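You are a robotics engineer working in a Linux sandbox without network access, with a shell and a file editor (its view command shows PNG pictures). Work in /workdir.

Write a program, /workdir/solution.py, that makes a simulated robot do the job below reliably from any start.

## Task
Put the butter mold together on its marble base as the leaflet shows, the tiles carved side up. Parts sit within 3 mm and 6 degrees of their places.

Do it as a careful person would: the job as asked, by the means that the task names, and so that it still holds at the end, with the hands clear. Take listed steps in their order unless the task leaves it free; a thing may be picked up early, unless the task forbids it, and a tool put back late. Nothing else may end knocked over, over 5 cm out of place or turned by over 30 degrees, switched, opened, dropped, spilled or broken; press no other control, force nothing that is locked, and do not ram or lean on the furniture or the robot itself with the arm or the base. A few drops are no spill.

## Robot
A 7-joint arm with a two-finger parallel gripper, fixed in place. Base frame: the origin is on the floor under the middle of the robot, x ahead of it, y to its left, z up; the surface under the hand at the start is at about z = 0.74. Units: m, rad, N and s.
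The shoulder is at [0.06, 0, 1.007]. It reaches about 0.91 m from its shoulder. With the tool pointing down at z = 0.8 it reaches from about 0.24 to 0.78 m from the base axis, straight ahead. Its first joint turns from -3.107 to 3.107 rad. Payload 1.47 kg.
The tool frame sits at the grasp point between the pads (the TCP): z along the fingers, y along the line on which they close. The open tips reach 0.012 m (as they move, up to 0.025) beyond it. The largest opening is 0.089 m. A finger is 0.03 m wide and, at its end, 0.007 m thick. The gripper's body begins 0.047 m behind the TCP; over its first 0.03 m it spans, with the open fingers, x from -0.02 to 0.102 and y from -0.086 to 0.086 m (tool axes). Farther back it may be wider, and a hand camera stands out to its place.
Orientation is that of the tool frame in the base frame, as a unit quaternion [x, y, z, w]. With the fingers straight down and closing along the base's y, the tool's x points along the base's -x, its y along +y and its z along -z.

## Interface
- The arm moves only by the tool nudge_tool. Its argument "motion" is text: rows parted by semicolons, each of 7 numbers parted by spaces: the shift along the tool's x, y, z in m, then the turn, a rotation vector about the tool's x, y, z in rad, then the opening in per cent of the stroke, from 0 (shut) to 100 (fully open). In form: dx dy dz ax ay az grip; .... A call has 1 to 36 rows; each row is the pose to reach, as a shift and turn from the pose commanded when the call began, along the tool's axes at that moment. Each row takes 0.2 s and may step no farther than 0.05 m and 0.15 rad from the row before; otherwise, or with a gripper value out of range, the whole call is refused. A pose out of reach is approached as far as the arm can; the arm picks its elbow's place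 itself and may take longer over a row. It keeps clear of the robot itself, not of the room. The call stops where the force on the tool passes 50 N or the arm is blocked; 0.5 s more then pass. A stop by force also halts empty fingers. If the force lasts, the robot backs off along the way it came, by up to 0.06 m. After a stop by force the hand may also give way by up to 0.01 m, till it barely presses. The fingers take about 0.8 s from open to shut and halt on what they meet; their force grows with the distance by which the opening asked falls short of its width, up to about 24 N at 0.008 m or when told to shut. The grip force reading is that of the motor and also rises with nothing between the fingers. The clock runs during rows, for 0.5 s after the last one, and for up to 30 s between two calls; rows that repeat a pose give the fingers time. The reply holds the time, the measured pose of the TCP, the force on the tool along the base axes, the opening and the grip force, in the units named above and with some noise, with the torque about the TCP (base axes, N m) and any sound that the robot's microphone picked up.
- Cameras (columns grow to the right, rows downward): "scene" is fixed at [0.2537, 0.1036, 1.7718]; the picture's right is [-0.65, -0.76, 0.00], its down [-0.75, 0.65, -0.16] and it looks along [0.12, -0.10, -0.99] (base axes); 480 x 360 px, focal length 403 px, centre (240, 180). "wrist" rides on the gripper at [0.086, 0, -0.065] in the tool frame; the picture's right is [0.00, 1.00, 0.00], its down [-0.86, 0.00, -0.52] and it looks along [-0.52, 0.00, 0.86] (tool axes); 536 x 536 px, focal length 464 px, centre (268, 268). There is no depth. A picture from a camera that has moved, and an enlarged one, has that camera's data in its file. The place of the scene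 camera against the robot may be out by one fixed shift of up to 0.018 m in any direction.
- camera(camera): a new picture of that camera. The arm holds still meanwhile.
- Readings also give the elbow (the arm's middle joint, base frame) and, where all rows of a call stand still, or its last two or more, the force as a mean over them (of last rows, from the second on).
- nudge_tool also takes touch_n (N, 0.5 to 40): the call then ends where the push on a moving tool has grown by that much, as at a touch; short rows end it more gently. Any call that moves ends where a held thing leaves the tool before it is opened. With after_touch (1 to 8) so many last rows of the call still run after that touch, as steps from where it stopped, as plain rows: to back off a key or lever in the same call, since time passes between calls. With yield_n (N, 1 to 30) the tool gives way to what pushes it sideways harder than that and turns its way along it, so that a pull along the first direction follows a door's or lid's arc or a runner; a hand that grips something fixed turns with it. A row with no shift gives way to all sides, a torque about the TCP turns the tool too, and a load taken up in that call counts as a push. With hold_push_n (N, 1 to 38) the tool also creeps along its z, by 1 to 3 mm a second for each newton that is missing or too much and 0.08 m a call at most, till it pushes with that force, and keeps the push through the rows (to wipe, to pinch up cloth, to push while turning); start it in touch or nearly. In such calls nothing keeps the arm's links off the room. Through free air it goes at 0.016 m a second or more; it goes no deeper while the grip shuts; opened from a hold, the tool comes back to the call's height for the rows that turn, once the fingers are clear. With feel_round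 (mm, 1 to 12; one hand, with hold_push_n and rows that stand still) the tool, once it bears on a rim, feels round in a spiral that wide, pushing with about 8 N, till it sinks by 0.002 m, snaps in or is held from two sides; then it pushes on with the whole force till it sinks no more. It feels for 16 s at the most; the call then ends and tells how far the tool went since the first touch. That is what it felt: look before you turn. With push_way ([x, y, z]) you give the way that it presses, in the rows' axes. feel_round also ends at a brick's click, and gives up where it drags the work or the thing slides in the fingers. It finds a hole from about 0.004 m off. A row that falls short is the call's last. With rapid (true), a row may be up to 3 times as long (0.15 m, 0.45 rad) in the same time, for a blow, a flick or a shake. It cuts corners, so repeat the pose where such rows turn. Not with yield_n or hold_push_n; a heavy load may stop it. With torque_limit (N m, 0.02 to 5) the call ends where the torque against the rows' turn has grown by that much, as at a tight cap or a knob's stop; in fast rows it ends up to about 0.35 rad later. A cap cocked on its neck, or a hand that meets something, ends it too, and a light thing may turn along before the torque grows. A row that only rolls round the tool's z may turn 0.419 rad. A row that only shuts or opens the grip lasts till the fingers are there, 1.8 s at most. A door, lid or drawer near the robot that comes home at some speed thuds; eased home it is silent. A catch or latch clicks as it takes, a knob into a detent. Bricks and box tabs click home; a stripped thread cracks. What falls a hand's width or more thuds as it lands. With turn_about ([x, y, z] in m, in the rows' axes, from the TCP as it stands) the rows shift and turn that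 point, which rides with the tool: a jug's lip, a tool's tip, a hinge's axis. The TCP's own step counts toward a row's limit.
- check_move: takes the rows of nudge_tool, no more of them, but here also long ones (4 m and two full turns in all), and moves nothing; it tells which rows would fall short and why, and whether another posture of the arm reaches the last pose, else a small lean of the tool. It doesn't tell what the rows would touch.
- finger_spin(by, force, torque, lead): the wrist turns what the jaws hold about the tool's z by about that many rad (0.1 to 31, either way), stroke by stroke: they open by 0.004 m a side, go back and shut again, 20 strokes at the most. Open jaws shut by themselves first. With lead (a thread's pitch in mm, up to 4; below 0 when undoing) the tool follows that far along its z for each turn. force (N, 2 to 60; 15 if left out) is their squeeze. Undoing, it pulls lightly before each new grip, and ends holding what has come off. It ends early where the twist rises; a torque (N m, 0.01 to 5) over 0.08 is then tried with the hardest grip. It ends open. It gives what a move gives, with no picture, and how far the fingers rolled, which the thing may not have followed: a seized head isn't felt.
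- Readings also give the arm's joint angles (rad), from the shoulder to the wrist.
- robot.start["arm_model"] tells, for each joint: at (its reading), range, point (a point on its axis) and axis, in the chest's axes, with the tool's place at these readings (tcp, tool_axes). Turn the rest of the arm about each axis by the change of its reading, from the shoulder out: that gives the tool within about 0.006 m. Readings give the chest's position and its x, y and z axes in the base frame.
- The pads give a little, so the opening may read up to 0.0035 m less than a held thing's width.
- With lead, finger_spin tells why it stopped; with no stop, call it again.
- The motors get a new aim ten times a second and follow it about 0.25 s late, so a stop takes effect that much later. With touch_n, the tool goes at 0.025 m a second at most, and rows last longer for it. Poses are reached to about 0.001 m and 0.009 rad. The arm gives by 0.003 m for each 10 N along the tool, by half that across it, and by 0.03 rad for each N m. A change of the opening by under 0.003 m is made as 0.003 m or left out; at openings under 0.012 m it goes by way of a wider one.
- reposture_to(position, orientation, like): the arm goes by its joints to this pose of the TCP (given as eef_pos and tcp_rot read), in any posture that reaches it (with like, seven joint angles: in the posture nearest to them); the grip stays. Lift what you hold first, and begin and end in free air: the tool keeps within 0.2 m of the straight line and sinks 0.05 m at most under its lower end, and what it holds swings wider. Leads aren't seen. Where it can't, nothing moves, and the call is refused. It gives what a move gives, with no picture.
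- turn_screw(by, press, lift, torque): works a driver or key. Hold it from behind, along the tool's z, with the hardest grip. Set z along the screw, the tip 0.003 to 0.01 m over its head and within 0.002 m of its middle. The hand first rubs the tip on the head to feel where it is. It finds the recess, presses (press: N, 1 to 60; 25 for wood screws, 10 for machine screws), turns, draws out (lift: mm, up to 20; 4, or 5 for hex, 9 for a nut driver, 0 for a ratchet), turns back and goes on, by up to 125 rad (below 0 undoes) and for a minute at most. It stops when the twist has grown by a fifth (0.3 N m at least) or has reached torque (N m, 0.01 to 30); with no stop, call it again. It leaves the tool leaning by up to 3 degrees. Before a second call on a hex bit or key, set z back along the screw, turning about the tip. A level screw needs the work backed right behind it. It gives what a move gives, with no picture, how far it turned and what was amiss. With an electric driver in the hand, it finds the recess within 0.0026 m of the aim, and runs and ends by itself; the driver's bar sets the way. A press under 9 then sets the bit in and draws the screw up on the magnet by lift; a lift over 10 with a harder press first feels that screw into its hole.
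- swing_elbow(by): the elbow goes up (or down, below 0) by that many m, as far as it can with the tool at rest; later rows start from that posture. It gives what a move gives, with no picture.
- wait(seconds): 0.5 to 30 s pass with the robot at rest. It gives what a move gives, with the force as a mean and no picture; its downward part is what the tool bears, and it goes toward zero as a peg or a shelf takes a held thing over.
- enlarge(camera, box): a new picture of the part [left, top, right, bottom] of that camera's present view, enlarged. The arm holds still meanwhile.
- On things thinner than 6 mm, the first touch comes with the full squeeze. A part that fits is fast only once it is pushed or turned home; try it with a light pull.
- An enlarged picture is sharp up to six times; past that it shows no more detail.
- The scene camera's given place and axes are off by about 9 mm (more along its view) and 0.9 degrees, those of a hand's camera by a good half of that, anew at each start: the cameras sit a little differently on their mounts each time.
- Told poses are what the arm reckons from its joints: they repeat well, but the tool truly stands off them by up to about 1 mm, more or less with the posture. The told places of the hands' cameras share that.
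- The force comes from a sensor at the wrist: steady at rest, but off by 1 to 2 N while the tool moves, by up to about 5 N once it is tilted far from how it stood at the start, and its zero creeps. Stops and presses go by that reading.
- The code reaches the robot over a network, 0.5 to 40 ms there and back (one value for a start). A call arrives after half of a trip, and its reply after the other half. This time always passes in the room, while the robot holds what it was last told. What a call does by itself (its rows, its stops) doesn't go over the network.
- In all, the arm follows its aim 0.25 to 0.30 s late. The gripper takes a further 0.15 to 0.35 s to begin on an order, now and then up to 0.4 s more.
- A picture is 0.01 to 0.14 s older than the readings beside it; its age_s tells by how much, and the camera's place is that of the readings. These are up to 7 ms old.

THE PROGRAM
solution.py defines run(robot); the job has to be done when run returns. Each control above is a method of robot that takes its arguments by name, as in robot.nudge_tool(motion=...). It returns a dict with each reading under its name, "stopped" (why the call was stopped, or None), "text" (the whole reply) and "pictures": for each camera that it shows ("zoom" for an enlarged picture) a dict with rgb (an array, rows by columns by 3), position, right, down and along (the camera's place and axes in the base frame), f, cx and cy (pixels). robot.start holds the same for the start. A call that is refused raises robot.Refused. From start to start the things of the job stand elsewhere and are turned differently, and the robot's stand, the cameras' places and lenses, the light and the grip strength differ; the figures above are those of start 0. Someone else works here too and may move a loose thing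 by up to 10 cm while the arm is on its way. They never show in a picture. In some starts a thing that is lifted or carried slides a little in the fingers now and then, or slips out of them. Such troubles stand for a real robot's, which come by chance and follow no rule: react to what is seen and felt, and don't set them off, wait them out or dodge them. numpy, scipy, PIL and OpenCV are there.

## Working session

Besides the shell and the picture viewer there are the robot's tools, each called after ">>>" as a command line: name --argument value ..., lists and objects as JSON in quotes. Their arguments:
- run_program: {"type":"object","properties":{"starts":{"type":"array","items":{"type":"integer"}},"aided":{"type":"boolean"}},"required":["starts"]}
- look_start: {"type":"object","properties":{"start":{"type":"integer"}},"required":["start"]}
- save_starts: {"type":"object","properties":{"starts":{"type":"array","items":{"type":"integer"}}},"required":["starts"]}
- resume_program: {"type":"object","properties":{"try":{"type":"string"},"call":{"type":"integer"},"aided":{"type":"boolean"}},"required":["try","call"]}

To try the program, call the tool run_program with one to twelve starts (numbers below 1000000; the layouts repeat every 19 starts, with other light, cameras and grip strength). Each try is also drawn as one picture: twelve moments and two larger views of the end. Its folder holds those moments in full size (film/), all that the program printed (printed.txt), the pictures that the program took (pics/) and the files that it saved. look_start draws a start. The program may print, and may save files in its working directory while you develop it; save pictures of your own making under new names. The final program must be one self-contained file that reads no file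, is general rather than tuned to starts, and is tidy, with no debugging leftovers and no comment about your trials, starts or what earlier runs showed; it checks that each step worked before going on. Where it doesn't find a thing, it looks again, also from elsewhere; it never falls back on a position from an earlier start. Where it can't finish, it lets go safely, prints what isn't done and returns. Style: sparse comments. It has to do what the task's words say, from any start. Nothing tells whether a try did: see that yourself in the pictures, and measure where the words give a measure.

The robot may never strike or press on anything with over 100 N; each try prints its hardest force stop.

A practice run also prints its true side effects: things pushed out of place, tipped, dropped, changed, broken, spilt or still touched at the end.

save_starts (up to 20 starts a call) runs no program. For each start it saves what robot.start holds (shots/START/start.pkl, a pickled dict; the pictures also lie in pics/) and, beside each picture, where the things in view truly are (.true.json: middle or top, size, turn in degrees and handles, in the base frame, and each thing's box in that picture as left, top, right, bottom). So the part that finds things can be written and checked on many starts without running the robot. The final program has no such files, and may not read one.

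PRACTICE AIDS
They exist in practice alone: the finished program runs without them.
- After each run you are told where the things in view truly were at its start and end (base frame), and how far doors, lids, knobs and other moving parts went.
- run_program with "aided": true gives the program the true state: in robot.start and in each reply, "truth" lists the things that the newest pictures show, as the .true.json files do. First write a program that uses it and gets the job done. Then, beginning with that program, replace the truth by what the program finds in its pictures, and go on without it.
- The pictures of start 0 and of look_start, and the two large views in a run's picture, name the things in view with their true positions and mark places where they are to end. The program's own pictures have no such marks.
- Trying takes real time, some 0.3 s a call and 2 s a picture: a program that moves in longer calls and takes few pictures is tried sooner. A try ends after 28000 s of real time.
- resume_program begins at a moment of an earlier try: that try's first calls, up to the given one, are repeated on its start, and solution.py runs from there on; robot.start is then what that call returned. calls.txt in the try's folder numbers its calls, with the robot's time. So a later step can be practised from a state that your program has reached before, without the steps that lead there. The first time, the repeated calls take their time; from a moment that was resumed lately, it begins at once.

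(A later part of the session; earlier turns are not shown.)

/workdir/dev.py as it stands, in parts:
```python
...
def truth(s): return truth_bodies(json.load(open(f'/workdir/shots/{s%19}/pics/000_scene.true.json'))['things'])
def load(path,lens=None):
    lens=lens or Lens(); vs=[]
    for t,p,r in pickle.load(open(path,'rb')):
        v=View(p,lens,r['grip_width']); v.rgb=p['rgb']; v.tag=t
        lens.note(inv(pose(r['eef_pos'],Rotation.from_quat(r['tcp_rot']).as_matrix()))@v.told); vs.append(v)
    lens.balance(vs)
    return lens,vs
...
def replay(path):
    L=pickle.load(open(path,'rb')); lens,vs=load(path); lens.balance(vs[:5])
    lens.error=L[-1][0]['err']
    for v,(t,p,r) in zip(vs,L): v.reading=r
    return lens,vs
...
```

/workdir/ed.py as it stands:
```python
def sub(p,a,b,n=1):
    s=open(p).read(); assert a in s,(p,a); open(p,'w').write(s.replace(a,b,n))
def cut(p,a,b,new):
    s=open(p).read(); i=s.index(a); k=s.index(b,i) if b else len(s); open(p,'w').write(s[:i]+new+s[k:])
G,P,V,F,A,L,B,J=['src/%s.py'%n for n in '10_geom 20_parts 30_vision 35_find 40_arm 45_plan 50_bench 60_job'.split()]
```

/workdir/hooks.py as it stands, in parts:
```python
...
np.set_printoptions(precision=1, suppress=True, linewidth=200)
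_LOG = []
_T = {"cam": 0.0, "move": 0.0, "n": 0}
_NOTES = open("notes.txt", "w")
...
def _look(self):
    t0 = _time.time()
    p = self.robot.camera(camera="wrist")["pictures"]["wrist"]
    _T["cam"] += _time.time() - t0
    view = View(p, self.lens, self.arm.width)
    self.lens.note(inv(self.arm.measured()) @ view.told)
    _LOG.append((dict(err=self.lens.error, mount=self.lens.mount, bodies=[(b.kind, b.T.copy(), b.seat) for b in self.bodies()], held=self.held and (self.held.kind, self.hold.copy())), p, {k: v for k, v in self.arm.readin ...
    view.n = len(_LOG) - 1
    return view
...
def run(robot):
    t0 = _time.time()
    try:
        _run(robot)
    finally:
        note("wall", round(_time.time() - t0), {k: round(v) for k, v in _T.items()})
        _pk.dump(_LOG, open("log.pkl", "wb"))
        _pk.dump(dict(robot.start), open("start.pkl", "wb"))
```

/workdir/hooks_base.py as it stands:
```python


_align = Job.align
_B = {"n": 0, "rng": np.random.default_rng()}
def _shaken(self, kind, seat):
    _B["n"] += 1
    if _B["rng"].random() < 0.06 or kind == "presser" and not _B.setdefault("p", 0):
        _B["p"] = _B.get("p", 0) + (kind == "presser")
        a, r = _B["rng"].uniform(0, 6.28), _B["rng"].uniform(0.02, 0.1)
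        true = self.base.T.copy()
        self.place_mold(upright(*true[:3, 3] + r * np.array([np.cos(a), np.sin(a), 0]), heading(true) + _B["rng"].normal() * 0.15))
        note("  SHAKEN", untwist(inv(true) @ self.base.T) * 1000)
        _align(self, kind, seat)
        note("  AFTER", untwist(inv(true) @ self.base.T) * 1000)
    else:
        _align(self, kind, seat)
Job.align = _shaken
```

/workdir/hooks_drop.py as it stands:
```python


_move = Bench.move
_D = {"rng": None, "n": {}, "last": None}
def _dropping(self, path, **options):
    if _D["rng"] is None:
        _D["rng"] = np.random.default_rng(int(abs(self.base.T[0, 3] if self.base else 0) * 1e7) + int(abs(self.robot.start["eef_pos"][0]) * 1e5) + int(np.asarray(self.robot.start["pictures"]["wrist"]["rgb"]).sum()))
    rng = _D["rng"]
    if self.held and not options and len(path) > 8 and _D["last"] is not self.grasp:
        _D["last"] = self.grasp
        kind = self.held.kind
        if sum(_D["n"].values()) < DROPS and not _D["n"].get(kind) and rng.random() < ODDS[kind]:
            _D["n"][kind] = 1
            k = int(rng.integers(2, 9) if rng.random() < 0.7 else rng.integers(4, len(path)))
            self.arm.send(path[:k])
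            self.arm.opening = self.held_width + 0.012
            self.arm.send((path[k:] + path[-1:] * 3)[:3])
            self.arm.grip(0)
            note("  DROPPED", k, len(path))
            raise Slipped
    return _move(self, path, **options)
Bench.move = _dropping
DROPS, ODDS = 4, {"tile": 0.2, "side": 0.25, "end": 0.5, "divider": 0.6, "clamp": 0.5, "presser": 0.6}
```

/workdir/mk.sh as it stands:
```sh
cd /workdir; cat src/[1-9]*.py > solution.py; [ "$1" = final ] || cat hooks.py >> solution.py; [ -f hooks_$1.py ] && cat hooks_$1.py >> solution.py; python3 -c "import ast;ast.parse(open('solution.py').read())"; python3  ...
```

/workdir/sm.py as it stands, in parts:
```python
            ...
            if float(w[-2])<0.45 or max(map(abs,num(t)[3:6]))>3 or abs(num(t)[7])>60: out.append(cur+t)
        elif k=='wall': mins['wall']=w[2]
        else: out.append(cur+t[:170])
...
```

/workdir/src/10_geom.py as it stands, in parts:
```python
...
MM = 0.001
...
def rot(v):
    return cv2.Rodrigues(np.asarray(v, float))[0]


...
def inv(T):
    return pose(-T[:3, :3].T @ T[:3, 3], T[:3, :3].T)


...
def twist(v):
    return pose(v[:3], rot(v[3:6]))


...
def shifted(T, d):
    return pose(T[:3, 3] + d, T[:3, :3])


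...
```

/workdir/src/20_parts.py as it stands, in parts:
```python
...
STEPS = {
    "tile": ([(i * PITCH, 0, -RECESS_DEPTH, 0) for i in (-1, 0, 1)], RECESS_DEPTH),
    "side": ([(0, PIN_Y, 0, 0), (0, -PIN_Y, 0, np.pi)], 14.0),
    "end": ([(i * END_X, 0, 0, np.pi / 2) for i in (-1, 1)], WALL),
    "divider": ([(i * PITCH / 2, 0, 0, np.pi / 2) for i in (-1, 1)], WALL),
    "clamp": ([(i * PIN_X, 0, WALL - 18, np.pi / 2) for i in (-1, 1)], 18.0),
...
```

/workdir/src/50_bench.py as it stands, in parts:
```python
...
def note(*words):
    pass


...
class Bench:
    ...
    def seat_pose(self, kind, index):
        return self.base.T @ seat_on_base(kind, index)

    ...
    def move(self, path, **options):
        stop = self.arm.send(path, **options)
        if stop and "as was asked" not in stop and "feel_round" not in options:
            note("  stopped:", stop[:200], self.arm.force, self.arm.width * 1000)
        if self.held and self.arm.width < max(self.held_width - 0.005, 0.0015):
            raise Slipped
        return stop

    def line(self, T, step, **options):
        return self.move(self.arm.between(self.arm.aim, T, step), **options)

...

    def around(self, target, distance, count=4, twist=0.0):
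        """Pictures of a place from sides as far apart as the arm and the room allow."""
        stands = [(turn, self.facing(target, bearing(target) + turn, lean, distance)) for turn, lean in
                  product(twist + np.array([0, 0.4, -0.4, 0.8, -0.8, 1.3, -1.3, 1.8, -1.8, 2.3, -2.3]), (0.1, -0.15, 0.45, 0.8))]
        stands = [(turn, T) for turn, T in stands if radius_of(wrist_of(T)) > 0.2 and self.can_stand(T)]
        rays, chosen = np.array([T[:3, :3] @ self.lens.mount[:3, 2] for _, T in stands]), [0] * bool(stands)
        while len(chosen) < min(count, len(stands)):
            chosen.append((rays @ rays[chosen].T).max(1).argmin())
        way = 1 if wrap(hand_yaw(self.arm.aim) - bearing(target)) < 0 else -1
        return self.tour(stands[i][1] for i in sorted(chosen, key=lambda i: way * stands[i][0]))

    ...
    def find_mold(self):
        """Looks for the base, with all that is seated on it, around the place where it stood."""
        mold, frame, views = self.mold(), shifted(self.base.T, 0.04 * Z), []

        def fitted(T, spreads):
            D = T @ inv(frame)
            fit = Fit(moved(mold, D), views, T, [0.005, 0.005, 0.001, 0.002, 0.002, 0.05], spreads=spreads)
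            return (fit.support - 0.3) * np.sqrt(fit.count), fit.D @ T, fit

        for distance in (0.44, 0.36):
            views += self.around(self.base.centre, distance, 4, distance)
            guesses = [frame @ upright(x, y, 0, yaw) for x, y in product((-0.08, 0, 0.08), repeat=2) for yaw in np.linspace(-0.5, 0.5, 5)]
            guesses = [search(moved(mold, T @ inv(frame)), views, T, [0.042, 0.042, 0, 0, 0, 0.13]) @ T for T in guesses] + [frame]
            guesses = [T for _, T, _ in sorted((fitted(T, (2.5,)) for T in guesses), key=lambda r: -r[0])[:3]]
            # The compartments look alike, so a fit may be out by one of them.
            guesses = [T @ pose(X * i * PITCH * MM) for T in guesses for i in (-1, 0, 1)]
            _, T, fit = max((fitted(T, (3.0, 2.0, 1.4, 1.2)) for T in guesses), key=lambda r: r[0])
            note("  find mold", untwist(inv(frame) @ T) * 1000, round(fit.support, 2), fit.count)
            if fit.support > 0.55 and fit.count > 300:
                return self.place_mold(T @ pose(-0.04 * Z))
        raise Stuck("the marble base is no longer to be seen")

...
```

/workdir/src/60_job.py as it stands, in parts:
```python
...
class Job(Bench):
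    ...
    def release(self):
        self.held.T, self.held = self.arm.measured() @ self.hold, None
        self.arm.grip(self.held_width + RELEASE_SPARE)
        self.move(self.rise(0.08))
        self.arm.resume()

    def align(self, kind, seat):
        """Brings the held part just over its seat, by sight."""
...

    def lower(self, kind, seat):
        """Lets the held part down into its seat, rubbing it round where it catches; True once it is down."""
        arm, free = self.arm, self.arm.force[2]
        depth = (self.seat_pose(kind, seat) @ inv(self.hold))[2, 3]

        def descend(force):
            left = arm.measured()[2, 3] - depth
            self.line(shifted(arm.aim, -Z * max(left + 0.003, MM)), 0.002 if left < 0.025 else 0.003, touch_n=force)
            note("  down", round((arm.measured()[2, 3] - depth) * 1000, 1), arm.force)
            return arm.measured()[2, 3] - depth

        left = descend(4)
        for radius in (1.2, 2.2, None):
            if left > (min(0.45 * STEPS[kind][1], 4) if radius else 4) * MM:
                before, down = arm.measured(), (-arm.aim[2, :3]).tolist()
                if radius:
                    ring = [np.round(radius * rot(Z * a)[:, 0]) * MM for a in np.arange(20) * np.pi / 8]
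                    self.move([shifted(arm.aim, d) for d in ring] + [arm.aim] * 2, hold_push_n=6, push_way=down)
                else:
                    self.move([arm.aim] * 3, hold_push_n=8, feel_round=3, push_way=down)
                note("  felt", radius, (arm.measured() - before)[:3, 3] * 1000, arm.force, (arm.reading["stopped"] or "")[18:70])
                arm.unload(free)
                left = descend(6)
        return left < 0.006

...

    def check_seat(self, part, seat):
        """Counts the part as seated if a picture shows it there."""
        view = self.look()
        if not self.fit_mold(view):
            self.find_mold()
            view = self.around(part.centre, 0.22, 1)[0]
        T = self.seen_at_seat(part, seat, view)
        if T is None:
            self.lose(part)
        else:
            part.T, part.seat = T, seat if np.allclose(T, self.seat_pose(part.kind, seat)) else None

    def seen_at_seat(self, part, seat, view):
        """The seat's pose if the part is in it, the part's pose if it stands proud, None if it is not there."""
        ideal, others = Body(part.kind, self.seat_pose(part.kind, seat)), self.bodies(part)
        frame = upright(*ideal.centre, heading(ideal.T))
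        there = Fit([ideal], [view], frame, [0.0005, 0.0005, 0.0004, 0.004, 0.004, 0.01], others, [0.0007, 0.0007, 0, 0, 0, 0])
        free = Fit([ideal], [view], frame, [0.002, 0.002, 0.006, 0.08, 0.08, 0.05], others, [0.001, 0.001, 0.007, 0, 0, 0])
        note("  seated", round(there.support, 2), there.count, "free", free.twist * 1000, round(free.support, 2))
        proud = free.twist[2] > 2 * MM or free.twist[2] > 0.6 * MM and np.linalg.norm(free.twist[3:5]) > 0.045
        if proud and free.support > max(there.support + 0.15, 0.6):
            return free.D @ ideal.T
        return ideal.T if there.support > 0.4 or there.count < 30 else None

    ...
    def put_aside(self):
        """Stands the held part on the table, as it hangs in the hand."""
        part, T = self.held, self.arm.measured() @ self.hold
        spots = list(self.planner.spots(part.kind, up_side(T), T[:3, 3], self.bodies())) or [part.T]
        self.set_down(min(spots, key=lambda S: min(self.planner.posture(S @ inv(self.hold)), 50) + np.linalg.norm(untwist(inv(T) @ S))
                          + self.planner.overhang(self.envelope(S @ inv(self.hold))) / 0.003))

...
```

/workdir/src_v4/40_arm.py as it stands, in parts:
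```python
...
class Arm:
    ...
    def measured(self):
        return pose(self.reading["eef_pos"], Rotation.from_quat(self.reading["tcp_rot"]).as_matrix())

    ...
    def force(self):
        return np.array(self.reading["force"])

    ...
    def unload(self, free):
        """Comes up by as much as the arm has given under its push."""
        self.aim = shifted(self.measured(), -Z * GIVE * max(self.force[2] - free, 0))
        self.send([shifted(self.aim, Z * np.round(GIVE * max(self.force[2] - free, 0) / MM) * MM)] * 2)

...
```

```bash
cd /workdir && cat > /tmp/e6.py <<'E'
from ed import *
sub(B,'''        for distance in (0.44, 0.36):
            views += self.around(self.base.centre, distance, 4, distance)''','''        for distance, skew in ((0.44, 0), (0.36, 0.2)):
            views += self.around(self.base.centre, distance, 4, skew)''')
sub(B,'count=4, twist=0.0):','count=4, skew=0.0):')
sub(B,'product(twist + np.array(','product(skew + np.array(')
cut(J,'''    def lower(self, kind, seat):''','''    def check_seat''','''    def descend(self, bottom, force):
        """Goes down till something stops the hand; returns how far it then is above the bottom."""
        left = self.arm.measured()[2, 3] - bottom
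        self.line(shifted(self.arm.aim, -Z * max(left + 0.003, MM)), 0.002 if left < 0.025 else 0.003, touch_n=force)
        note("  down", round((self.arm.measured()[2, 3] - bottom) * 1000, 1), self.arm.force)
        return self.arm.measured()[2, 3] - bottom

    def rub(self, effort):
        """Moves a caught part round under a light push: in a small circle, a wider one, or a spiral."""
        arm, down = self.arm, (-self.arm.aim[2, :3]).tolist()
        before = arm.measured()
        if effort < 2:
            ring = [np.round((1.2 + effort) * rot(Z * a)[:, 0]) * MM for a in np.arange(20) * np.pi / 8]
            self.move([shifted(arm.aim, d) for d in ring] + [arm.aim] * 2, hold_push_n=6, push_way=down)
        else:
            self.move([arm.aim] * 3, hold_push_n=8, feel_round=3, push_way=down)
        note("  felt", effort, (arm.measured() - before)[:3, 3] * 1000, arm.force, (arm.reading["stopped"] or "")[18:70])

    def lower(self, kind, seat):
        """Lets the held part down into its seat; True once it is down."""
        free, bottom = self.arm.force[2], (self.seat_pose(kind, seat) @ inv(self.hold))[2, 3]
        left, effort = self.descend(bottom, 4), 0
        while effort < 3 and left > (min(0.45 * STEPS[kind][1], 4) if effort < 2 else 4) * MM:
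            self.rub(effort)
            self.arm.unload(free)
            before, left = left, self.descend(bottom, 6)
            effort += before - left < 0.004
        return left < 0.006

    def insert(self, part, seat):
        for _ in range(3):
            self.align(part.kind, seat)
            if self.lower(part.kind, seat):
                self.release()
                return self.check_seat(part, seat)
            self.find_mold()
        self.put_aside()

''')
E
python3 /tmp/e6.py; grep "^\[\(1[5-9]\|2[0-7]\)\]" runs/022_start90/notes.txt | grep -v found | cut -c1-120; grep -h "lens" runs/02[12]*/notes.txt | sed 's/.*\] \[//' | awk '{printf "%s ", $NF}'
```

```text
[15] lens [ -5.2  -0.6   2.9   7.5 -14.1   2.8] [465.4 -52.4 739.5]
[15] tile [584.1 102.8 747.6] seat 1 cost 0.3 lean 0 > 0 +z +z w41 t 52.1
[16]   seen [ 0.   0.1  0.3  3.4  0.1 12.5] 0.96
[17]   pinch 40.7 [-0.1 -0.3  0.1  0.3 -9.7  0.2] 0.54 120
[18]   steer [ -0.2   0.4 -54.5] [ 0.2 -0.1  0.2]
[19]   hold 0.38 0.35 wide [  2.4   0.2   2.2  -0.5 -38.2  -0.3] 0.76 0.93
[19]   steer [-2.1 -0.8 -1. ] [-0.2  2.2  0. ]
[20]   steer [-0.5  0.7 -0. ] [-0.1 -0.1 -0. ]
[20]   down 2.8 [-0.1  0.1  0.5]
[20]   felt 1.2 [ 0.2 -0.1 -0.2] [ 0.  -0.6  6. ] 
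[20]   down 2.6 [ 1.7 -0.7  0.6]
[20]   felt 2.2 [0.7 0.1 0. ] [ 2.3 -0.7  4.6] 
[20]   down 2.6 [ 1.7 -0.2  0.5]
[21]   seated 0.79 140 free [ 0.3 -0.   1.5 43.6 -5.1 -1.1] 0.99
[21] tile [ 597.4 -129.8  747.3] seat 0 cost 0.4 lean 0 > 0 +z +z w41 t 115.1
[22]   seen [ 0.3  0.1  0.2  0.4  1.5 -1.6] 0.88
[23]   pinch 40.7 [ 0.3 -0.5  0.6 -0.7 -3.7 -1.3] 0.84 120
[24]   steer [ -1.3  -0.1 -54.3] [-0.2  0.2 -0. ]
[25]   steer [-0.6 -0.1 -0.2] [-0.3  0.2  0.3]
[25]   down 3.0 [0.2 0.  0.2]
[25]   felt 1.2 [-0.3  0.1 -2.2] [-2.   0.4  5.2] 
[25]   down 0.8 [-0.5 -0.1  1.1]
[26]   seated 0.92 140 free [-0.  -0.1  0.7  3.2  8.8  1.1] 0.93
[26] tile [519.8 169.7 747. ] seat 2 cost 0.4 lean 0 > -0 +z +z w41 t 143.8
[27]   seen [-0.1 -0.6  1.3 -0.1  3.9  8.1] 0.93
740.2] 739.4] 740.4] 739.5] 739.5] 739.8] 739.9] 740.2] ] 739.9] ] 739.5] 739.4] 739.4] 740.2] 739.5] 738.2] 739.6] 740.5] 739.9] 
```

```bash
cd /workdir && cat > /tmp/e7.py <<'E'
from ed import *
sub(J,'np.linalg.norm(free.twist[3:5]) > 0.045','np.linalg.norm(free.twist[3:5]) > 0.04')
H='hooks.py'
sub(H,'_LOG.append((dict(err','_LOG.append(0)\n    _pk.dump((dict(err')
sub(H,'''if k not in ("pictures", "text")}))''','''if k not in ("pictures", "text")}), _LF)
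    _LF.flush()''')
sub(H,'_LOG = []','_LOG = []\n_LF = open("log.pkl", "wb")')
sub(H,'''        _pk.dump(_LOG, open("log.pkl", "wb"))
        _pk.dump(dict(robot.start), open("start.pkl", "wb"))
''','')
sub(H,'''    t0 = _time.time()
    try:''','''    t0 = _time.time()
    _pk.dump(dict(robot.start), open("start.pkl", "wb"))
    try:''')
sub(H,'{k: round(v) for k, v in _T.items()})','{k: round(v) for k, v in _T.items()}, "MB", __import__("resource").getrusage(0).ru_maxrss // 1024)')
sub('dev.py',"def load(path,lens=None):","""def readlog(path):
    f=open(path,'rb'); L=[]
    try:
        while 1: L.append(pickle.load(f))
    except EOFError: pass
    return L[0] if isinstance(L[0],list) else L
def load(path,lens=None):""")
sub('dev.py',"in pickle.load(open(path,'rb')):","in readlog(path):")
sub('dev.py',"L=pickle.load(open(path,'rb')); lens","L=readlog(path); lens")
sub('sm.py',"mins['wall']=w[2]","mins['wall']=w[2]+' MB'+w[-1]")
E
python3 /tmp/e7.py; cat hooks_drop.py hooks_base.py > hooks_mix.py; sed -i 's/^DROPS, ODDS = 4/DROPS, ODDS = 3/; s/random() < 0.06 or kind == "presser" and not _B.setdefault("p", 0)/random() < (0.05 if kind != "presser" else 0.5)/' hooks_mix.py; grep -n "0.05 if\|DROPS," hooks_mix.py; sh mk.sh mix
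```

```text
23:DROPS, ODDS = 3, {"tile": 0.2, "side": 0.25, "end": 0.5, "divider": 0.6, "clamp": 0.5, "presser": 0.6}
30:    if _B["rng"].random() < (0.05 if kind != "presser" else 0.5):
```

>>> run_program --starts '[95,96,97,98,99,100,101,102,103]'

```text
start 95: the program ran to its end; ended at 611 s after 303 calls; force stops 0; side effects: none; picture: runs/023_start95/film.png
truly, at the start (base frame, m): marble mold base middle [0.471, 0.005, 0.758], turned -94.0 degrees; carved tile middle [0.552, -0.173, 0.748], turned 75.0 degrees; carved tile middle [0.481, 0.208, 0.748], turned 116.0 degrees; carved tile middle [0.63, -0.015, 0.748], turned 13.0 degrees; grooved side middle [0.368, 0.326, 0.764], turned -80.0 degrees; grooved side middle [0.304, 0.261, 0.764], turned 84.0 degrees; end board middle [0.448, -0.19, 0.769], turned -112.0 degrees; end board middle [0.434, -0.227, 0.769], turned -112.0 degrees; thin divider middle [0.419, -0.264, 0.769], turned -112.0 degrees; thin divider middle [0.404, -0.301, 0.769], turned -112.0 degrees; pinned clamp middle [0.359, -0.06, 0.755], turned -175.0 degrees; pinned clamp middle [0.631, -0.238, 0.755], turned -146.0 degrees; triple presser middle [0.305, 0.037, 0.769], turned 95.0 degrees; slotted holder middle [0.412, -0.283, 0.748], turned -112.0 degrees
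truly, at the end (base frame, m): marble mold base middle [0.471, 0.005, 0.758], turned -94.0 degrees; grooved side middle [0.499, 0.003, 0.786], turned -94.0 degrees; grooved side middle [0.444, 0.007, 0.786], turned 86.0 degrees; end board middle [0.467, -0.067, 0.786], turned -94.0 degrees; end board middle [0.476, 0.078, 0.786], turned -94.0 degrees; thin divider middle [0.473, 0.029, 0.786], turned 86.0 degrees; thin divider middle [0.47, -0.018, 0.786], turned -93.0 degrees; pinned clamp middle [0.477, 0.094, 0.807], turned 87.0 degrees; pinned clamp middle [0.466, -0.084, 0.807], turned -93.0 degrees; triple presser middle [0.471, 0.006, 0.804], turned 87.0 degrees; leaflet middle [0.776, 0.037, 0.873], turned -92.0 degrees; slotted holder middle [0.412, -0.282, 0.748], turned -112.0 degrees
truly, parts that move: red mailer right inner wall turns from 90 (shut) to 0 (open) degrees: 0 at the start, 0 to 0 on the way, 0 at the end

start 96: the program ran to its end; ended at 640 s after 295 calls; force stops 0; side effects: none; picture: runs/023_start96/film.png
truly, at the start (base frame, m): marble mold base middle [0.327, 0.444, 0.758], turned -55.0 degrees; carved tile middle [0.186, 0.396, 0.748], turned -129.0 degrees; carved tile middle [0.169, 0.634, 0.748], turned 51.0 degrees; carved tile middle [0.261, 0.681, 0.748], turned 175.0 degrees; grooved side middle [0.446, 0.536, 0.764], turned -54.0 degrees; grooved side middle [0.046, 0.674, 0.764], turned 63.0 degrees; end board middle [0.49, 0.346, 0.769], turned -41.0 degrees; end board middle [0.52, 0.32, 0.769], turned -41.0 degrees; thin divider middle [0.551, 0.293, 0.769], turned -41.0 degrees; thin divider middle [0.581, 0.267, 0.769], turned -41.0 degrees; pinned clamp middle [0.69, 0.339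, 0.755], turned 40.0 degrees; pinned clamp middle [0.265, 0.313, 0.755], turned -170.0 degrees; triple presser middle [0.553, 0.087, 0.769], turned -101.0 degrees; slotted holder middle [0.566, 0.28, 0.748], turned -41.0 degrees
truly, at the end (base frame, m): marble mold base middle [0.327, 0.444, 0.758], turned -55.0 degrees; grooved side middle [0.35, 0.46, 0.786], turned -55.0 degrees; grooved side middle [0.305, 0.428, 0.786], turned 125.0 degrees; end board middle [0.286, 0.503, 0.786], turned -55.0 degrees; end board middle [0.369, 0.384, 0.786], turned -55.0 degrees; thin divider middle [0.314, 0.463, 0.786], turned -55.0 degrees; thin divider middle [0.341, 0.425, 0.786], turned -55.0 degrees; pinned clamp middle [0.378, 0.371, 0.807], turned 125.0 degrees; pinned clamp middle [0.276, 0.517, 0.807], turned 125.0 degrees; triple presser middle [0.328, 0.443, 0.804], turned -55.0 degrees; leaflet middle [0.694, 0.561, 0.873], turned -43.0 degrees; slotted holder middle [0.565, 0.28, 0.748], turned -41.0 degrees
truly, parts that move: red mailer right inner wall turns from 90 (shut) to 0 (open) degrees: 0 at the start, 0 to 0 on the way, 0 at the end; red mailer right wall top turns from 90 (shut) to 0 (open) degrees: 0 at the start, 0 to 0 on the way, 0 at the end

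start 97: the program ran to its end; ended at 578 s after 277 calls; force stops 0; side effects: none; picture: runs/023_start97/film.png
truly, at the start (base frame, m): marble mold base middle [0.354, 0.524, 0.758], turned -139.0 degrees; carved tile middle [0.56, 0.407, 0.748], turned -129.0 degrees; carved tile middle [0.128, 0.467, 0.748], turned -35.0 degrees; carved tile middle [0.202, 0.56, 0.748], turned 161.0 degrees; grooved side middle [0.249, 0.342, 0.764], turned 117.0 degrees; grooved side middle [0.159, 0.732, 0.764], turned -87.0 degrees; end board middle [0.493, 0.32, 0.769], turned -38.0 degrees; end board middle [0.525, 0.296, 0.769], turned -38.0 degrees; thin divider middle [0.556, 0.271, 0.769], turned -38.0 degrees; thin divider middle [0.588, 0.247, 0.769], turned -38.0 degrees; pinned clamp middle [0.709, 0.301, 0.755], turned 74.0 degrees; pinned clamp middle [0.638, 0.132, 0.755], turned 69.0 degrees; triple presser middle [0.518, 0.116, 0.769], turned -18.0 degrees; slotted holder middle [0.572, 0.259, 0.748], turned -38.0 degrees
truly, at the end (base frame, m): marble mold base middle [0.354, 0.524, 0.758], turned -139.0 degrees; grooved side middle [0.373, 0.504, 0.786], turned -139.0 degrees; end board middle [0.495, 0.52, 0.744], turned 13.0 degrees; thin divider middle [0.556, 0.271, 0.769], turned -38.0 degrees; thin divider middle [0.588, 0.247, 0.769], turned -38.0 degrees; pinned clamp middle [0.709, 0.301, 0.755], turned 74.0 degrees; pinned clamp middle [0.638, 0.132, 0.755], turned 69.0 degrees; triple presser middle [0.518, 0.116, 0.769], turned -18.0 degrees; leaflet middle [0.513, 0.713, 0.873], turned -46.0 degrees; slotted holder middle [0.572, 0.259, 0.748], turned -38.0 degrees
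truly, parts that move: red mailer right inner wall turns from 90 (shut) to 0 (open) degrees: 0 at the start, 0 to 0 on the way, 0 at the end; red mailer right wall top turns from 90 (shut) to 0 (open) degrees: 0 at the start, 0 to 0 on the way, 0 at the end
Not finished, because a end board would not go in. Still to be placed: 1 x end board, 2 x thin divider, 2 x pinned clamp, 1 x triple presser.

start 98: the program ran to its end; ended at 573 s after 281 calls; force stops 0; side effects: none; picture: runs/023_start98/film.png
truly, at the start (base frame, m): marble mold base middle [0.368, 0.403, 0.758], turned -41.0 degrees; carved tile middle [0.464, 0.48, 0.748], turned 73.0 degrees; carved tile middle [0.323, 0.68, 0.748], turned 53.0 degrees; carved tile middle [0.167, 0.385, 0.748], turned -56.0 degrees; grooved side middle [0.197, 0.608, 0.764], turned 70.0 degrees; grooved side middle [0.164, 0.458, 0.764], turned 138.0 degrees; end board middle [0.537, 0.268, 0.769], turned -48.0 degrees; end board middle [0.564, 0.238, 0.769], turned -48.0 degrees; thin divider middle [0.591, 0.209, 0.769], turned -48.0 degrees; thin divider middle [0.617, 0.179, 0.769], turned -48.0 degrees; pinned clamp middle [0.471, 0.077, 0.755], turned -138.0 degrees; pinned clamp middle [0.516, 0.147, 0.755], turned -106.0 degrees; triple presser middle [0.354, 0.239, 0.769], turned 138.0 degrees
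truly, at the end (base frame, m): marble mold base middle [0.368, 0.403, 0.758], turned -41.0 degrees; grooved side middle [0.386, 0.424, 0.786], turned -41.0 degrees; grooved side middle [0.349, 0.382, 0.786], turned 139.0 degrees; end board middle [0.422, 0.355, 0.786], turned -41.0 degrees; end board middle [0.313, 0.45, 0.786], turned -41.0 degrees; thin divider middle [0.385, 0.387, 0.786], turned -41.0 degrees; thin divider middle [0.35, 0.418, 0.786], turned 139.0 degrees; pinned clamp middle [0.435, 0.345, 0.807], turned 139.0 degrees; pinned clamp middle [0.3, 0.461, 0.807], turned 139.0 degrees; triple presser middle [0.368, 0.402, 0.804], turned 139.0 degrees; leaflet middle [0.683, 0.521, 0.873], turned -40.0 degrees; slotted holder middle [0.603, 0.194, 0.748], turned -48.0 degrees

start 99: the program ran to its end; ended at 1295 s after 557 calls; force stops 0; side effects: none; picture: runs/023_start99/film.png
truly, at the start (base frame, m): marble mold base middle [0.373, -0.017, 0.758], turned -85.0 degrees; carved tile middle [0.235, 0.102, 0.748], turned -53.0 degrees; carved tile middle [0.267, 0.005, 0.748], turned -91.0 degrees; carved tile middle [0.538, 0.099, 0.748], turned 107.0 degrees; grooved side middle [0.548, 0.335, 0.764], turned 37.0 degrees; grooved side middle [0.33, 0.24, 0.764], turned -175.0 degrees; end board middle [0.45, -0.18, 0.769], turned -90.0 degrees; end board middle [0.45, -0.22, 0.769], turned -90.0 degrees; thin divider middle [0.45, -0.26, 0.769], turned -90.0 degrees; thin divider middle [0.45, -0.3, 0.769], turned -90.0 degrees; pinned clamp middle [0.548, -0.082, 0.755], turned 9.0 degrees; pinned clamp middle [0.549, -0.392, 0.755], turned -162.0 degrees; triple presser middle [0.323, -0.289, 0.769],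 turned 139.0 degrees; leaflet middle [0.745, -0.072, 0.873], turned -98.0 degrees
truly, at the end (base frame, m): marble mold base middle [0.373, -0.017, 0.758], turned -85.0 degrees; carved tile middle [0.374, -0.016, 0.767], turned 5.0 degrees; carved tile middle [0.378, -0.063, 0.767], turned 5.0 degrees; carved tile middle [0.37, 0.03, 0.767], turned 95.0 degrees; grooved side middle [0.401, -0.014, 0.786], turned -85.0 degrees; grooved side middle [0.346, -0.019, 0.786], turned 95.0 degrees; end board middle [0.367, 0.056, 0.786], turned -85.0 degrees; end board middle [0.38, -0.088, 0.786], turned -85.0 degrees; thin divider middle [0.376, -0.04, 0.786], turned -85.0 degrees; thin divider middle [0.371, 0.007, 0.786], turned 95.0 degrees; pinned clamp middle [0.366, 0.073, 0.807], turned 95.0 degrees; pinned clamp middle [0.381, -0.105, 0.807], turned 95.0 degrees; triple presser middle [0.515, 0.198, 0.76], turned -146.0 degrees; slotted holder middle [0.449, -0.279, 0.748], turned -90.0 degrees
truly, parts that move: red mailer right inner wall turns from 90 (shut) to 0 (open) degrees: 0 at the start, 0 to 0 on the way, 0 at the end
Not finished, because a triple presser was not found. Still to be placed: 1 x triple presser.

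start 100: the program ran to its end; ended at 857 s after 369 calls; force stops 0; side effects: none; picture: runs/023_start100/film.png
truly, at the start (base frame, m): marble mold base middle [0.501, 0.106, 0.758], turned -19.0 degrees; carved tile middle [0.312, 0.194, 0.748], turned 3.0 degrees; carved tile middle [0.663, 0.286, 0.748], turned 33.0 degrees; carved tile middle [0.543, 0.282, 0.748], turned 150.0 degrees; grooved side middle [0.467, 0.399, 0.764], turned -74.0 degrees; grooved side middle [0.35, 0.397, 0.764], turned -88.0 degrees; end board middle [0.513, -0.057, 0.769], turned -88.0 degrees; end board middle [0.515, -0.097, 0.769], turned -88.0 degrees; thin divider middle [0.516, -0.137, 0.769], turned -88.0 degrees; thin divider middle [0.517, -0.177, 0.769], turned -88.0 degrees; pinned clamp middle [0.619, -0.154, 0.755], turned -121.0 degrees; pinned clamp middle [0.44, -0.069, 0.755], turned -6.0 degrees; triple presser middle [0.33, -0.047, 0.769], turned -177.0 degrees; slotted holder middle [0.517, -0.157, 0.748], turned -88.0 degrees
truly, at the end (base frame, m): marble mold base middle [0.501, 0.106, 0.758], turned -19.0 degrees; grooved side middle [0.51, 0.132, 0.786], turned -19.0 degrees; grooved side middle [0.492, 0.08, 0.786], turned 161.0 degrees; end board middle [0.432, 0.13, 0.786], turned -19.0 degrees; end board middle [0.57, 0.083, 0.786], turned -19.0 degrees; thin divider middle [0.523, 0.099, 0.786], turned 161.0 degrees; thin divider middle [0.479, 0.114, 0.786], turned -19.0 degrees; pinned clamp middle [0.586, 0.078, 0.807], turned -19.0 degrees; pinned clamp middle [0.417, 0.135, 0.807], turned -19.0 degrees; triple presser middle [0.501, 0.107, 0.804], turned 161.0 degrees; leaflet middle [0.784, 0.015,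 0.873], turned -90.0 degrees; slotted holder middle [0.503, -0.151, 0.748], turned -95.0 degrees
truly, parts that move: red mailer right inner wall turns from 90 (shut) to 0 (open) degrees: 0 at the start, 0 to 0 on the way, 0 at the end

start 101: the program ran to its end; ended at 779 s after 356 calls; force stops 0; side effects: none; picture: runs/023_start101/film.png
truly, at the start (base frame, m): marble mold base middle [0.432, -0.059, 0.758], turned -64.0 degrees; carved tile middle [0.625, 0.048, 0.748], turned 8.0 degrees; carved tile middle [0.537, 0.275, 0.748], turned 70.0 degrees; carved tile middle [0.559, 0.192, 0.748], turned -89.0 degrees; grooved side middle [0.41, 0.145, 0.764], turned -176.0 degrees; grooved side middle [0.375, 0.29, 0.764], turned 93.0 degrees; end board middle [0.538, -0.271, 0.769], turned -92.0 degrees; end board middle [0.537, -0.311, 0.769], turned -92.0 degrees; thin divider middle [0.535, -0.351, 0.769], turned -92.0 degrees; thin divider middle [0.534, -0.391, 0.769], turned -92.0 degrees; pinned clamp middle [0.348, -0.291, 0.755], turned 164.0 degrees; pinned clamp middle [0.59, -0.146, 0.755], turned 75.0 degrees; triple presser middle [0.36, -0.424, 0.769], turned 163.0 degrees; slotted holder middle [0.535, -0.371, 0.748], turned -92.0 degrees; leaflet middle [0.793, -0.017, 0.873], turned -84.0 degrees
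truly, at the end (base frame, m): marble mold base middle [0.432, -0.059, 0.758], turned -64.0 degrees; carved tile middle [0.452, -0.101, 0.767], turned 26.0 degrees; carved tile middle [0.411, -0.016, 0.767], turned -64.0 degrees; carved tile middle [0.432, -0.059, 0.767], turned -64.0 degrees; grooved side middle [0.407, -0.071, 0.786], turned 116.0 degrees; grooved side middle [0.457, -0.046, 0.786], turned 116.0 degrees; end board middle [0.464, -0.124, 0.786], turned -64.0 degrees; end board middle [0.4, 0.006, 0.786], turned -64.0 degrees; thin divider middle [0.422, -0.037, 0.786], turned 116.0 degrees; thin divider middle [0.443, -0.08, 0.786], turned -64.0 degrees; pinned clamp middle [0.348, -0.291, 0.755], turned 164.0 degrees; pinned clamp middle [0.471, -0.138, 0.807], turned 116.0 degrees; triple presser middle [0.36, -0.424, 0.769], turned 163.0 degrees; slotted holder middle [0.535, -0.366, 0.748], turned -92.0 degrees; leaflet middle [0.793, -0.017, 0.873], turned -84.0 degrees
truly, parts that move: red mailer right inner wall turns from 90 (shut) to 0 (open) degrees: 0 at the start, 0 to 0 on the way, 0 at the end; red mailer right wall top turns from 90 (shut) to 0 (open) degrees: 0 at the start, 0 to 0 on the way, 0 at the end; red mailer right outer wall turns from 90 (shut) to 0 (open) degrees: -0 at the start, -0 to -0 on the way, -0 at the end
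Not finished, because a pinned clamp was not found. Still to be placed: 1 x pinned clamp, 1 x triple presser.

start 102: the program ran to its end; ended at 580 s after 283 calls; force stops 0; side effects: none; picture: runs/023_start102/film.png
truly, at the start (base frame, m): marble mold base middle [0.488, 0.079, 0.758], turned 149.0 degrees; carved tile middle [0.48, 0.233, 0.748], turned 100.0 degrees; carved tile middle [0.573, 0.341, 0.748], turned 67.0 degrees; carved tile middle [0.644, 0.339, 0.748], turned -18.0 degrees; grooved side middle [0.365, 0.387, 0.764], turned -77.0 degrees; grooved side middle [0.292, 0.095, 0.764], turned -99.0 degrees; end board middle [0.593, -0.162, 0.769], turned -101.0 degrees; end board middle [0.585, -0.202, 0.769], turned -101.0 degrees; thin divider middle [0.577, -0.241, 0.769], turned -101.0 degrees; thin divider middle [0.569, -0.28, 0.769], turned -101.0 degrees; pinned clamp middle [0.33, -0.132, 0.755], turned 94.0 degrees; pinned clamp middle [0.38, -0.28, 0.755], turned 149.0 degrees; triple presser middle [0.458, -0.265, 0.769], turned 104.0 degrees; leaflet middle [0.77, -0.013, 0.873], turned -85.0 degrees
truly, at the end (base frame, m): 
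truly, parts that move: red mailer right inner wall turns from 90 (shut) to 0 (open) degrees: 0 at the start, 0 to 0 on the way, 0 at the end; red mailer right wall top turns from 90 (shut) to 0 (open) degrees: 0 at the start, 0 to 0 on the way, 0 at the end
Not finished, because a pinned clamp cannot be grasped where it lies. Still to be placed: 1 x pinned clamp, 1 x triple presser.

start 103: the program ran to its end; ended at 727 s after 334 calls; force stops 0; side effects: none; picture: runs/023_start103/film.png
truly, at the start (base frame, m): marble mold base middle [0.47, -0.01, 0.758], turned -90.0 degrees; carved tile middle [0.576, 0.284, 0.748], turned -2.0 degrees; carved tile middle [0.583, 0.035, 0.748], turned -126.0 degrees; carved tile middle [0.596, -0.055, 0.748], turned -9.0 degrees; grooved side middle [0.431, 0.296, 0.764], turned 78.0 degrees; grooved side middle [0.338, 0.232, 0.764], turned -100.0 degrees; end board middle [0.484, -0.201, 0.769], turned -90.0 degrees; end board middle [0.484, -0.241, 0.769], turned -90.0 degrees; thin divider middle [0.484, -0.281, 0.769], turned -90.0 degrees; thin divider middle [0.485, -0.321, 0.769], turned -90.0 degrees; pinned clamp middle [0.331, -0.213, 0.755], turned 161.0 degrees; pinned clamp middle [0.598, -0.209, 0.755], turned -67.0 degrees; triple presser middle [0.337, -0.046, 0.769], turned 126.0 degrees; slotted holder middle [0.484, -0.301, 0.748], turned -90.0 degrees; leaflet middle [0.752, 0.051, 0.873], turned -87.0 degrees
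truly, at the end (base frame, m): marble mold base middle [0.469, -0.01, 0.758], turned -90.0 degrees; grooved side middle [0.497, -0.01, 0.786], turned -90.0 degrees; grooved side middle [0.442, -0.01, 0.786], turned -90.0 degrees; end board middle [0.47, 0.062, 0.786], turned 90.0 degrees; end board middle [0.47, -0.083, 0.786], turned -90.0 degrees; thin divider middle [0.47, 0.013, 0.786], turned -90.0 degrees; thin divider middle [0.47, -0.034, 0.786], turned -90.0 degrees; pinned clamp middle [0.47, 0.079, 0.807], turned 90.0 degrees; pinned clamp middle [0.469, -0.099, 0.807], turned -90.0 degrees; triple presser middle [0.47, -0.011, 0.804], turned 90.0 degrees; leaflet middle [0.752, 0.051, 0.873], turned -87.0 degrees; slotted holder middle [0.484, -0.301, 0.748], turned -90.0 degrees
truly, parts that move: red mailer right inner wall turns from 90 (shut) to 0 (open) degrees: 0 at the start, 0 to 0 on the way, 0 at the end; red mailer right wall top turns from 90 (shut) to 0 (open) degrees: 0 at the start, 0 to 0 on the way, 0 at the end
```

```bash
cd /workdir; N=34 python3 sm.py 023 97 99 101 102 | cut -c1-150; python3 sm.py 023 | grep == | cut -c1-150
```

```text
== 023_start97 takes 25 felt end elbow 5 seen -1.27 pinch 0.54 seat 0.89 wall 696 MB317 Not finished, because a end board would not go in. Still to be
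    tile[16] wrong width 0.0
    tile[17] seen [0. 0. 0. 0. 0. 0.] -1.27
    [21] found tile [247.1 618.2 747.9] up [-0. -0. 1.] 1.0
    tile[28] DROPPED 8 12
    [32] found tile [210.3 573.7 748.1] up [-0. 0. -1.] 0.99
    [38] tile [210.3 573.7 748.1] seat None cost 9.6 lean -30 > 60 -z +y w41 t 216.5
    [41] tile [154.7 534.7 760.4] seat 0 cost 4.6 lean 60 > -30 +y +z w41 t 243.5
    tile[42] approach stopped stopped in row 6: the force on the tool changed by as much a [ 1.1 -0.6 0.6] [ 0.8 0.5 13.9]
    [42] tile [154.9 534.7 760.2] seat None cost 3.9 lean -30 > 60 +y +z w41 t 269.6
    [57] side [159.7 732.5 763.4] seat 1 cost 0.5 lean 15 > 15 +z +z w13 t 348.8
    end[70] SHAKEN [30.4 52.2 0. 0. 0. 73. ]
    end[70] DROPPED 11 17
    [74] found end [495.9 519.8 745. ] up [0. 1. 0.] 0.85
    [74] end [495.9 519.8 745. ] seat None cost 3.8 lean -15 > 75 +y +z w49 t 445.9
    end[75] approach stopped stopped in row 18: the force on the tool changed by as much [ 0.5 -1.2 1.2] [-1.1 0.9 18.5]
    [75] end [495.8 519.5 744.2] seat None cost 4.8 lean -30 > 60 +y +z w49 t 478.7
    end[76] approach stopped stopped in row 14: the force on the tool changed by as much [ 1. -0.5 -1. ] [ 0.2 0.1 33.8]
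    [76] end [496.3 519.4 744.4] seat None cost 5.0 lean -15 > 75 +y +z w49 t 487.2
    end[77] approach stopped stopped in row 18: the force on the tool changed by as much [ 0.9 -0.6 -0.1] [-0.5 -0.9 17.5]
    [77] end [496. 520. 744.3] seat None cost 5.8 lean -31 > 60 +y +z w49 t 496.7
    end[78] approach stopped stopped in row 14: the force on the tool changed by as much [ 1. -0.2 -0.8] [-1.4 1. 34.3]
    [78] end [496.1 519.5 744.5] seat None cost 6.0 lean -16 > 75 +y +z w49 t 505.1
    end[79] approach stopped stopped in row 18: the force on the tool changed by as much [ 0.7 -0.5 0.1] [-1.6 0.6 18. ]
    [79] end [496.1 519.9 744.2] seat None cost 6.9 lean -31 > 60 +y +z w49 t 514.5
    end[80] approach stopped stopped in row 15: the force on the tool changed by as much [ 0.7 -0.5 0.3] [-1.1 0.1 32.5]
    [80] end [497.1 519.6 744.2] seat None cost 7.0 lean -16 > 75 +y +z w49 t 523.2
    end[81] approach stopped stopped in row 18: the force on the tool changed by as much [ 1.1 -0.6 -0.4] [-0.9 0.1 18. ]
    [81] end [496.2 519.6 744.1] seat None cost 7.5 lean -16 > 75 +y +z w49 t 532.5
    end[82] approach stopped stopped in row 17: the force on the tool changed by as much [ 1.1 -0.9 -0.4] [ 0.1 -0.8 22.9]
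    [82] end [496.3 519.9 743.9] seat None cost 7.9 lean -31 > 60 +y +z w49 t 541.5
    end[83] approach stopped stopped in row 15: the force on the tool changed by as much [ 0.9 -0.6 -0.2] [-0.9 0.7 33.6]
    [83] end [496. 519.5 743.8] seat None cost 8.0 lean -16 > 75 +y +z w49 t 550.0
    end[84] approach stopped stopped in row 17: the force on the tool changed by as much [ 0.9 -0.8 0. ] [-0.9 -0.1 18.1]
    [84] end [496.1 519.6 744.1] seat None cost 8.5 lean -16 > 75 +y +z w49 t 559.3
== 023_start102 takes 13 felt til,end elbow 5 seen 0.72 pinch 0.43 seat 0.88 wall 756 MB382 Not finished, because a pinned clamp cannot be grasped whe
    side[39] pinch 12.7 [-0.3 -0.1 0.2 -2.1 1.6 -1.2] 0.43 136
    divider[56] DROPPED 8 15
    divider[60] hunt divider 1 [ 0.6 -0. 0.9]
    divider[68] REFUSED it found no way there; nothing moved
    divider[72] hunt divider 2 [ 0.6 -0. 0.9]
    [77] found divider [564.5 -57.8 743. ] up [0. 1. 0.] 0.87
    [83] divider [564.5 -57.8 743. ] seat None cost 5.4 lean -15 > 75 +y +z w49 t 418.8
    divider[84] touch down True [-0.3 -0.7 0.2] 763.4
    clamp[94] DROPPED 4 15
    [98] found clamp [ 339.6 -166.4 755.4] up [ 0. 0. -1.] 0.85
== 023_start101 takes 16 felt div elbow 10 seen 0.78 pinch 0.43 seat 0.78 mold 0.13 wall 1065 MB365 Not finished, because a pinned clamp was not found
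    [15] found tile [535.4 274.4 749.8] up [-0. 0. 1.] 0.51
    [15] found clamp [ 588.3 -144.6 756.4] up [0. 0. 1.] 0.52
    [15] hunt clamp 1 None
    [18] REFUSED it found no way there; nothing moved
    [19] REFUSED it found no way there; nothing moved
    [20] REFUSED it found no way there; nothing moved
    [27] hunt clamp 3 None
    side[59] hold 0.27 0.18 wide [-0.1 -0.1 -6.2 -0.6 -0.9 1.8] 0.69 0.56
    side[64] pinch 12.8 [-3.4 0.6 1.3 -3.4 -6.5 2.6] 0.43 148
    side[64] DROPPED 8 27
    [68] found side [438.4 215.6 746.5] up [-0. 1. -0.] 0.9
    [68] side [438.4 215.6 746.5] seat None cost 9.4 lean -15 > 75 +y +x w48 t 343.6
    [71] side [580.9 -8.7 839.1] seat None cost 6.3 lean -15 > 75 +x +z w13 t 397.3
    side[71] risky travel 0.016 0.016
    side[73] REFUSED it found no way there; nothing moved
    end[82] DROPPED 4 11
    [86] found end [ 537.1 -270.7 769.3] up [ 0. -0. 1.] 0.73
    divider[98] seen [ 4.1 -2.5 -1.2 94.4 -21.6 23.7] 0.95
    divider[99] pinch 4.8 [-3.2 1.1 -0.2 0.7 -2.9 3.7] 0.73 55
    divider[99] DROPPED 8 15
    [103] found divider [ 551.2 -178.5 743.2] up [0. 1. 0.] 0.86
    divider[109] seated 0.78 110 free [ -0.2 -0.7 -0.5 -19.4 7.5 -1.3] 0.97
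    [109] divider [ 551.2 -178.5 743.2] seat None cost 5.5 lean -15 > 75 +y +z w49 t 642.8
    divider[110] touch down True [0.4 0.9 0.3] 763.3
    divider[112] set down True [0.5 0. 7.4] [-0.8 0. -0.2]
    divider[115] hold 0.19 0.03 wide [ 0.5 0.1 -5.1 -1.1 17. 1. ] 0.87 0.89
    clamp[119] SHAKEN [-78.6 7.4 0. 0. 0. 64.1]
    clamp[120] mold [ 7.6 -7.5 0.2 0. 0.2 1.3] 0.13 750
    clamp[124] find mold [ 78.4 -12.6 1. 1.7 0.4 -57.4] 0.63 4943
    clamp[126] AFTER [ 0.2 -0.4 0.5 0. 0. 0.2]
== 023_start99 takes 19 felt til,div elbow 22 seen 0.29 pinch 0.55 seat 0.69 mold 0.11 wall 1739 MB427 Not finished, because a triple presser was not 
    [20] tile [267.2 5.4 748.1] seat 0 cost 1.6 lean -15 > -15 +z +z w41 t 105.6
    [26] tile [235.3 101.8 748.4] seat 1 cost 1.7 lean -15 > -15 +z +z w41 t 130.1
    side[34] hold 0.28 0.25 wide [-0.2 -0.1 -4.1 0.1 1.7 0.6] 0.8 0.75
    end[49] DROPPED 3 14
    [53] found end [ 345.8 -177.3 763.5] up [-0. -0. 1.] 0.9
    divider[61] DROPPED 6 14
    [65] found divider [ 521.3 -153.4 742.9] up [-0. 1. 0.] 0.96
    [71] divider [ 521.3 -153.4 742.9] seat None cost 5.6 lean -15 > 75 +y +z w49 t 385.0
    divider[72] touch down True [-0.2 -0.3 1.1] 763.1
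    clamp[82] DROPPED 3 19
    [86] found clamp [ 594.7 -115.6 746.5] up [ 0. -1. -0.] 0.96
    [92] clamp [ 594.7 -115.6 746.5] seat 1 cost 6.8 lean 60 > -30 -y +z w68 t 534.2
    presser[99] SHAKEN [ 54.5 -68.4 0. 0. 0. -46.3]
    presser[99] stopped: stopped in row 9: the held thing left the tool; the commanded pose is now the measured one [-0.2 -0.2 0.6] 0.0
    [103] found presser [ 322.7 -298.3 768.7] up [-0. -0. 1.] 0.95
    presser[105] SHAKEN [15. 27.3 0. 0. 0. 75. ]
    presser[106] mold [ 0.3 0.1 -0.1 -0.1 -0.1 -3.5] 0.11 316
    presser[108] stopped: stopped in row 10: the held thing left the tool; the commanded pose is now the measured one [-0.1 0.3 0.9] 0.0
    presser[112] hunt presser 1 [0.5 0.2 1. ]
    presser[116] REFUSED it found no way there; nothing moved
    presser[117] REFUSED it found no way there; nothing moved
    presser[124] hunt presser 2 [0.5 0.2 1. ]
    presser[129] hunt presser 3 [0.5 0.2 1. ]
    [141] found presser [519.9 192.7 768.4] up [-0. -0. 1.] 0.47
    presser[142] seen [-1.5 -0.4 0.5 0.2 -1.6 -3.2] 0.29
    presser[146] hunt presser 1 [0.5 0.2 0.8]
    presser[150] REFUSED it found no way there; nothing moved
    presser[151] REFUSED it found no way there; nothing moved
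    presser[158] hunt presser 2 [0.5 0.2 0.8]
    presser[163] hunt presser 3 [0.5 0.2 0.8]
    [175] found presser [520. 192.8 768.5] up [-0. -0. 1.] 0.46
    presser[176] seen [-3.1 -1.2 -1.3 0.8 0.2 -1.3] 0.35
    presser[180] hunt presser 1 [0.5 0.2 0.8]
    presser[184] REFUSED it found no way there; nothing moved
== 023_start97 takes 25 felt end elbow 5 seen -1.27 pinch 0.54 seat 0.89 wall 696 MB317 Not finished, because a end board would not go in. Still to be
== 023_start98 takes 16 felt til,sid elbow 3 seen 0.72 pinch 0.64 seat 0.71 mold 0.64 wall 735 MB346 
== 023_start102 takes 13 felt til,end elbow 5 seen 0.72 pinch 0.43 seat 0.88 wall 756 MB382 Not finished, because a pinned clamp cannot be grasped whe
== 023_start95 takes 16 felt sid,div elbow 5 seen 0.86 pinch 0.6 seat 0.7 wall 810 MB328 
== 023_start96 takes 15 felt div elbow 6 seen 0.72 pinch 0.68 seat 0.73 mold 0.05 wall 913 MB352 
== 023_start103 takes 18 felt sid elbow 7 seen 0.78 pinch 0.68 seat 0.78 mold 0.13 wall 981 MB328 
== 023_start101 takes 16 felt div elbow 10 seen 0.78 pinch 0.43 seat 0.78 mold 0.13 wall 1065 MB365 Not finished, because a pinned clamp was not found
== 023_start100 takes 22 felt end,end,div,cla elbow 4 seen -1.23 pinch 0.62 seat 0.79 mold 0.26 wall 1180 MB354 
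== 023_start99 takes 19 felt til,div elbow 22 seen 0.29 pinch 0.55 seat 0.69 mold 0.11 wall 1739 MB427 Not finished, because a triple presser was not 
```

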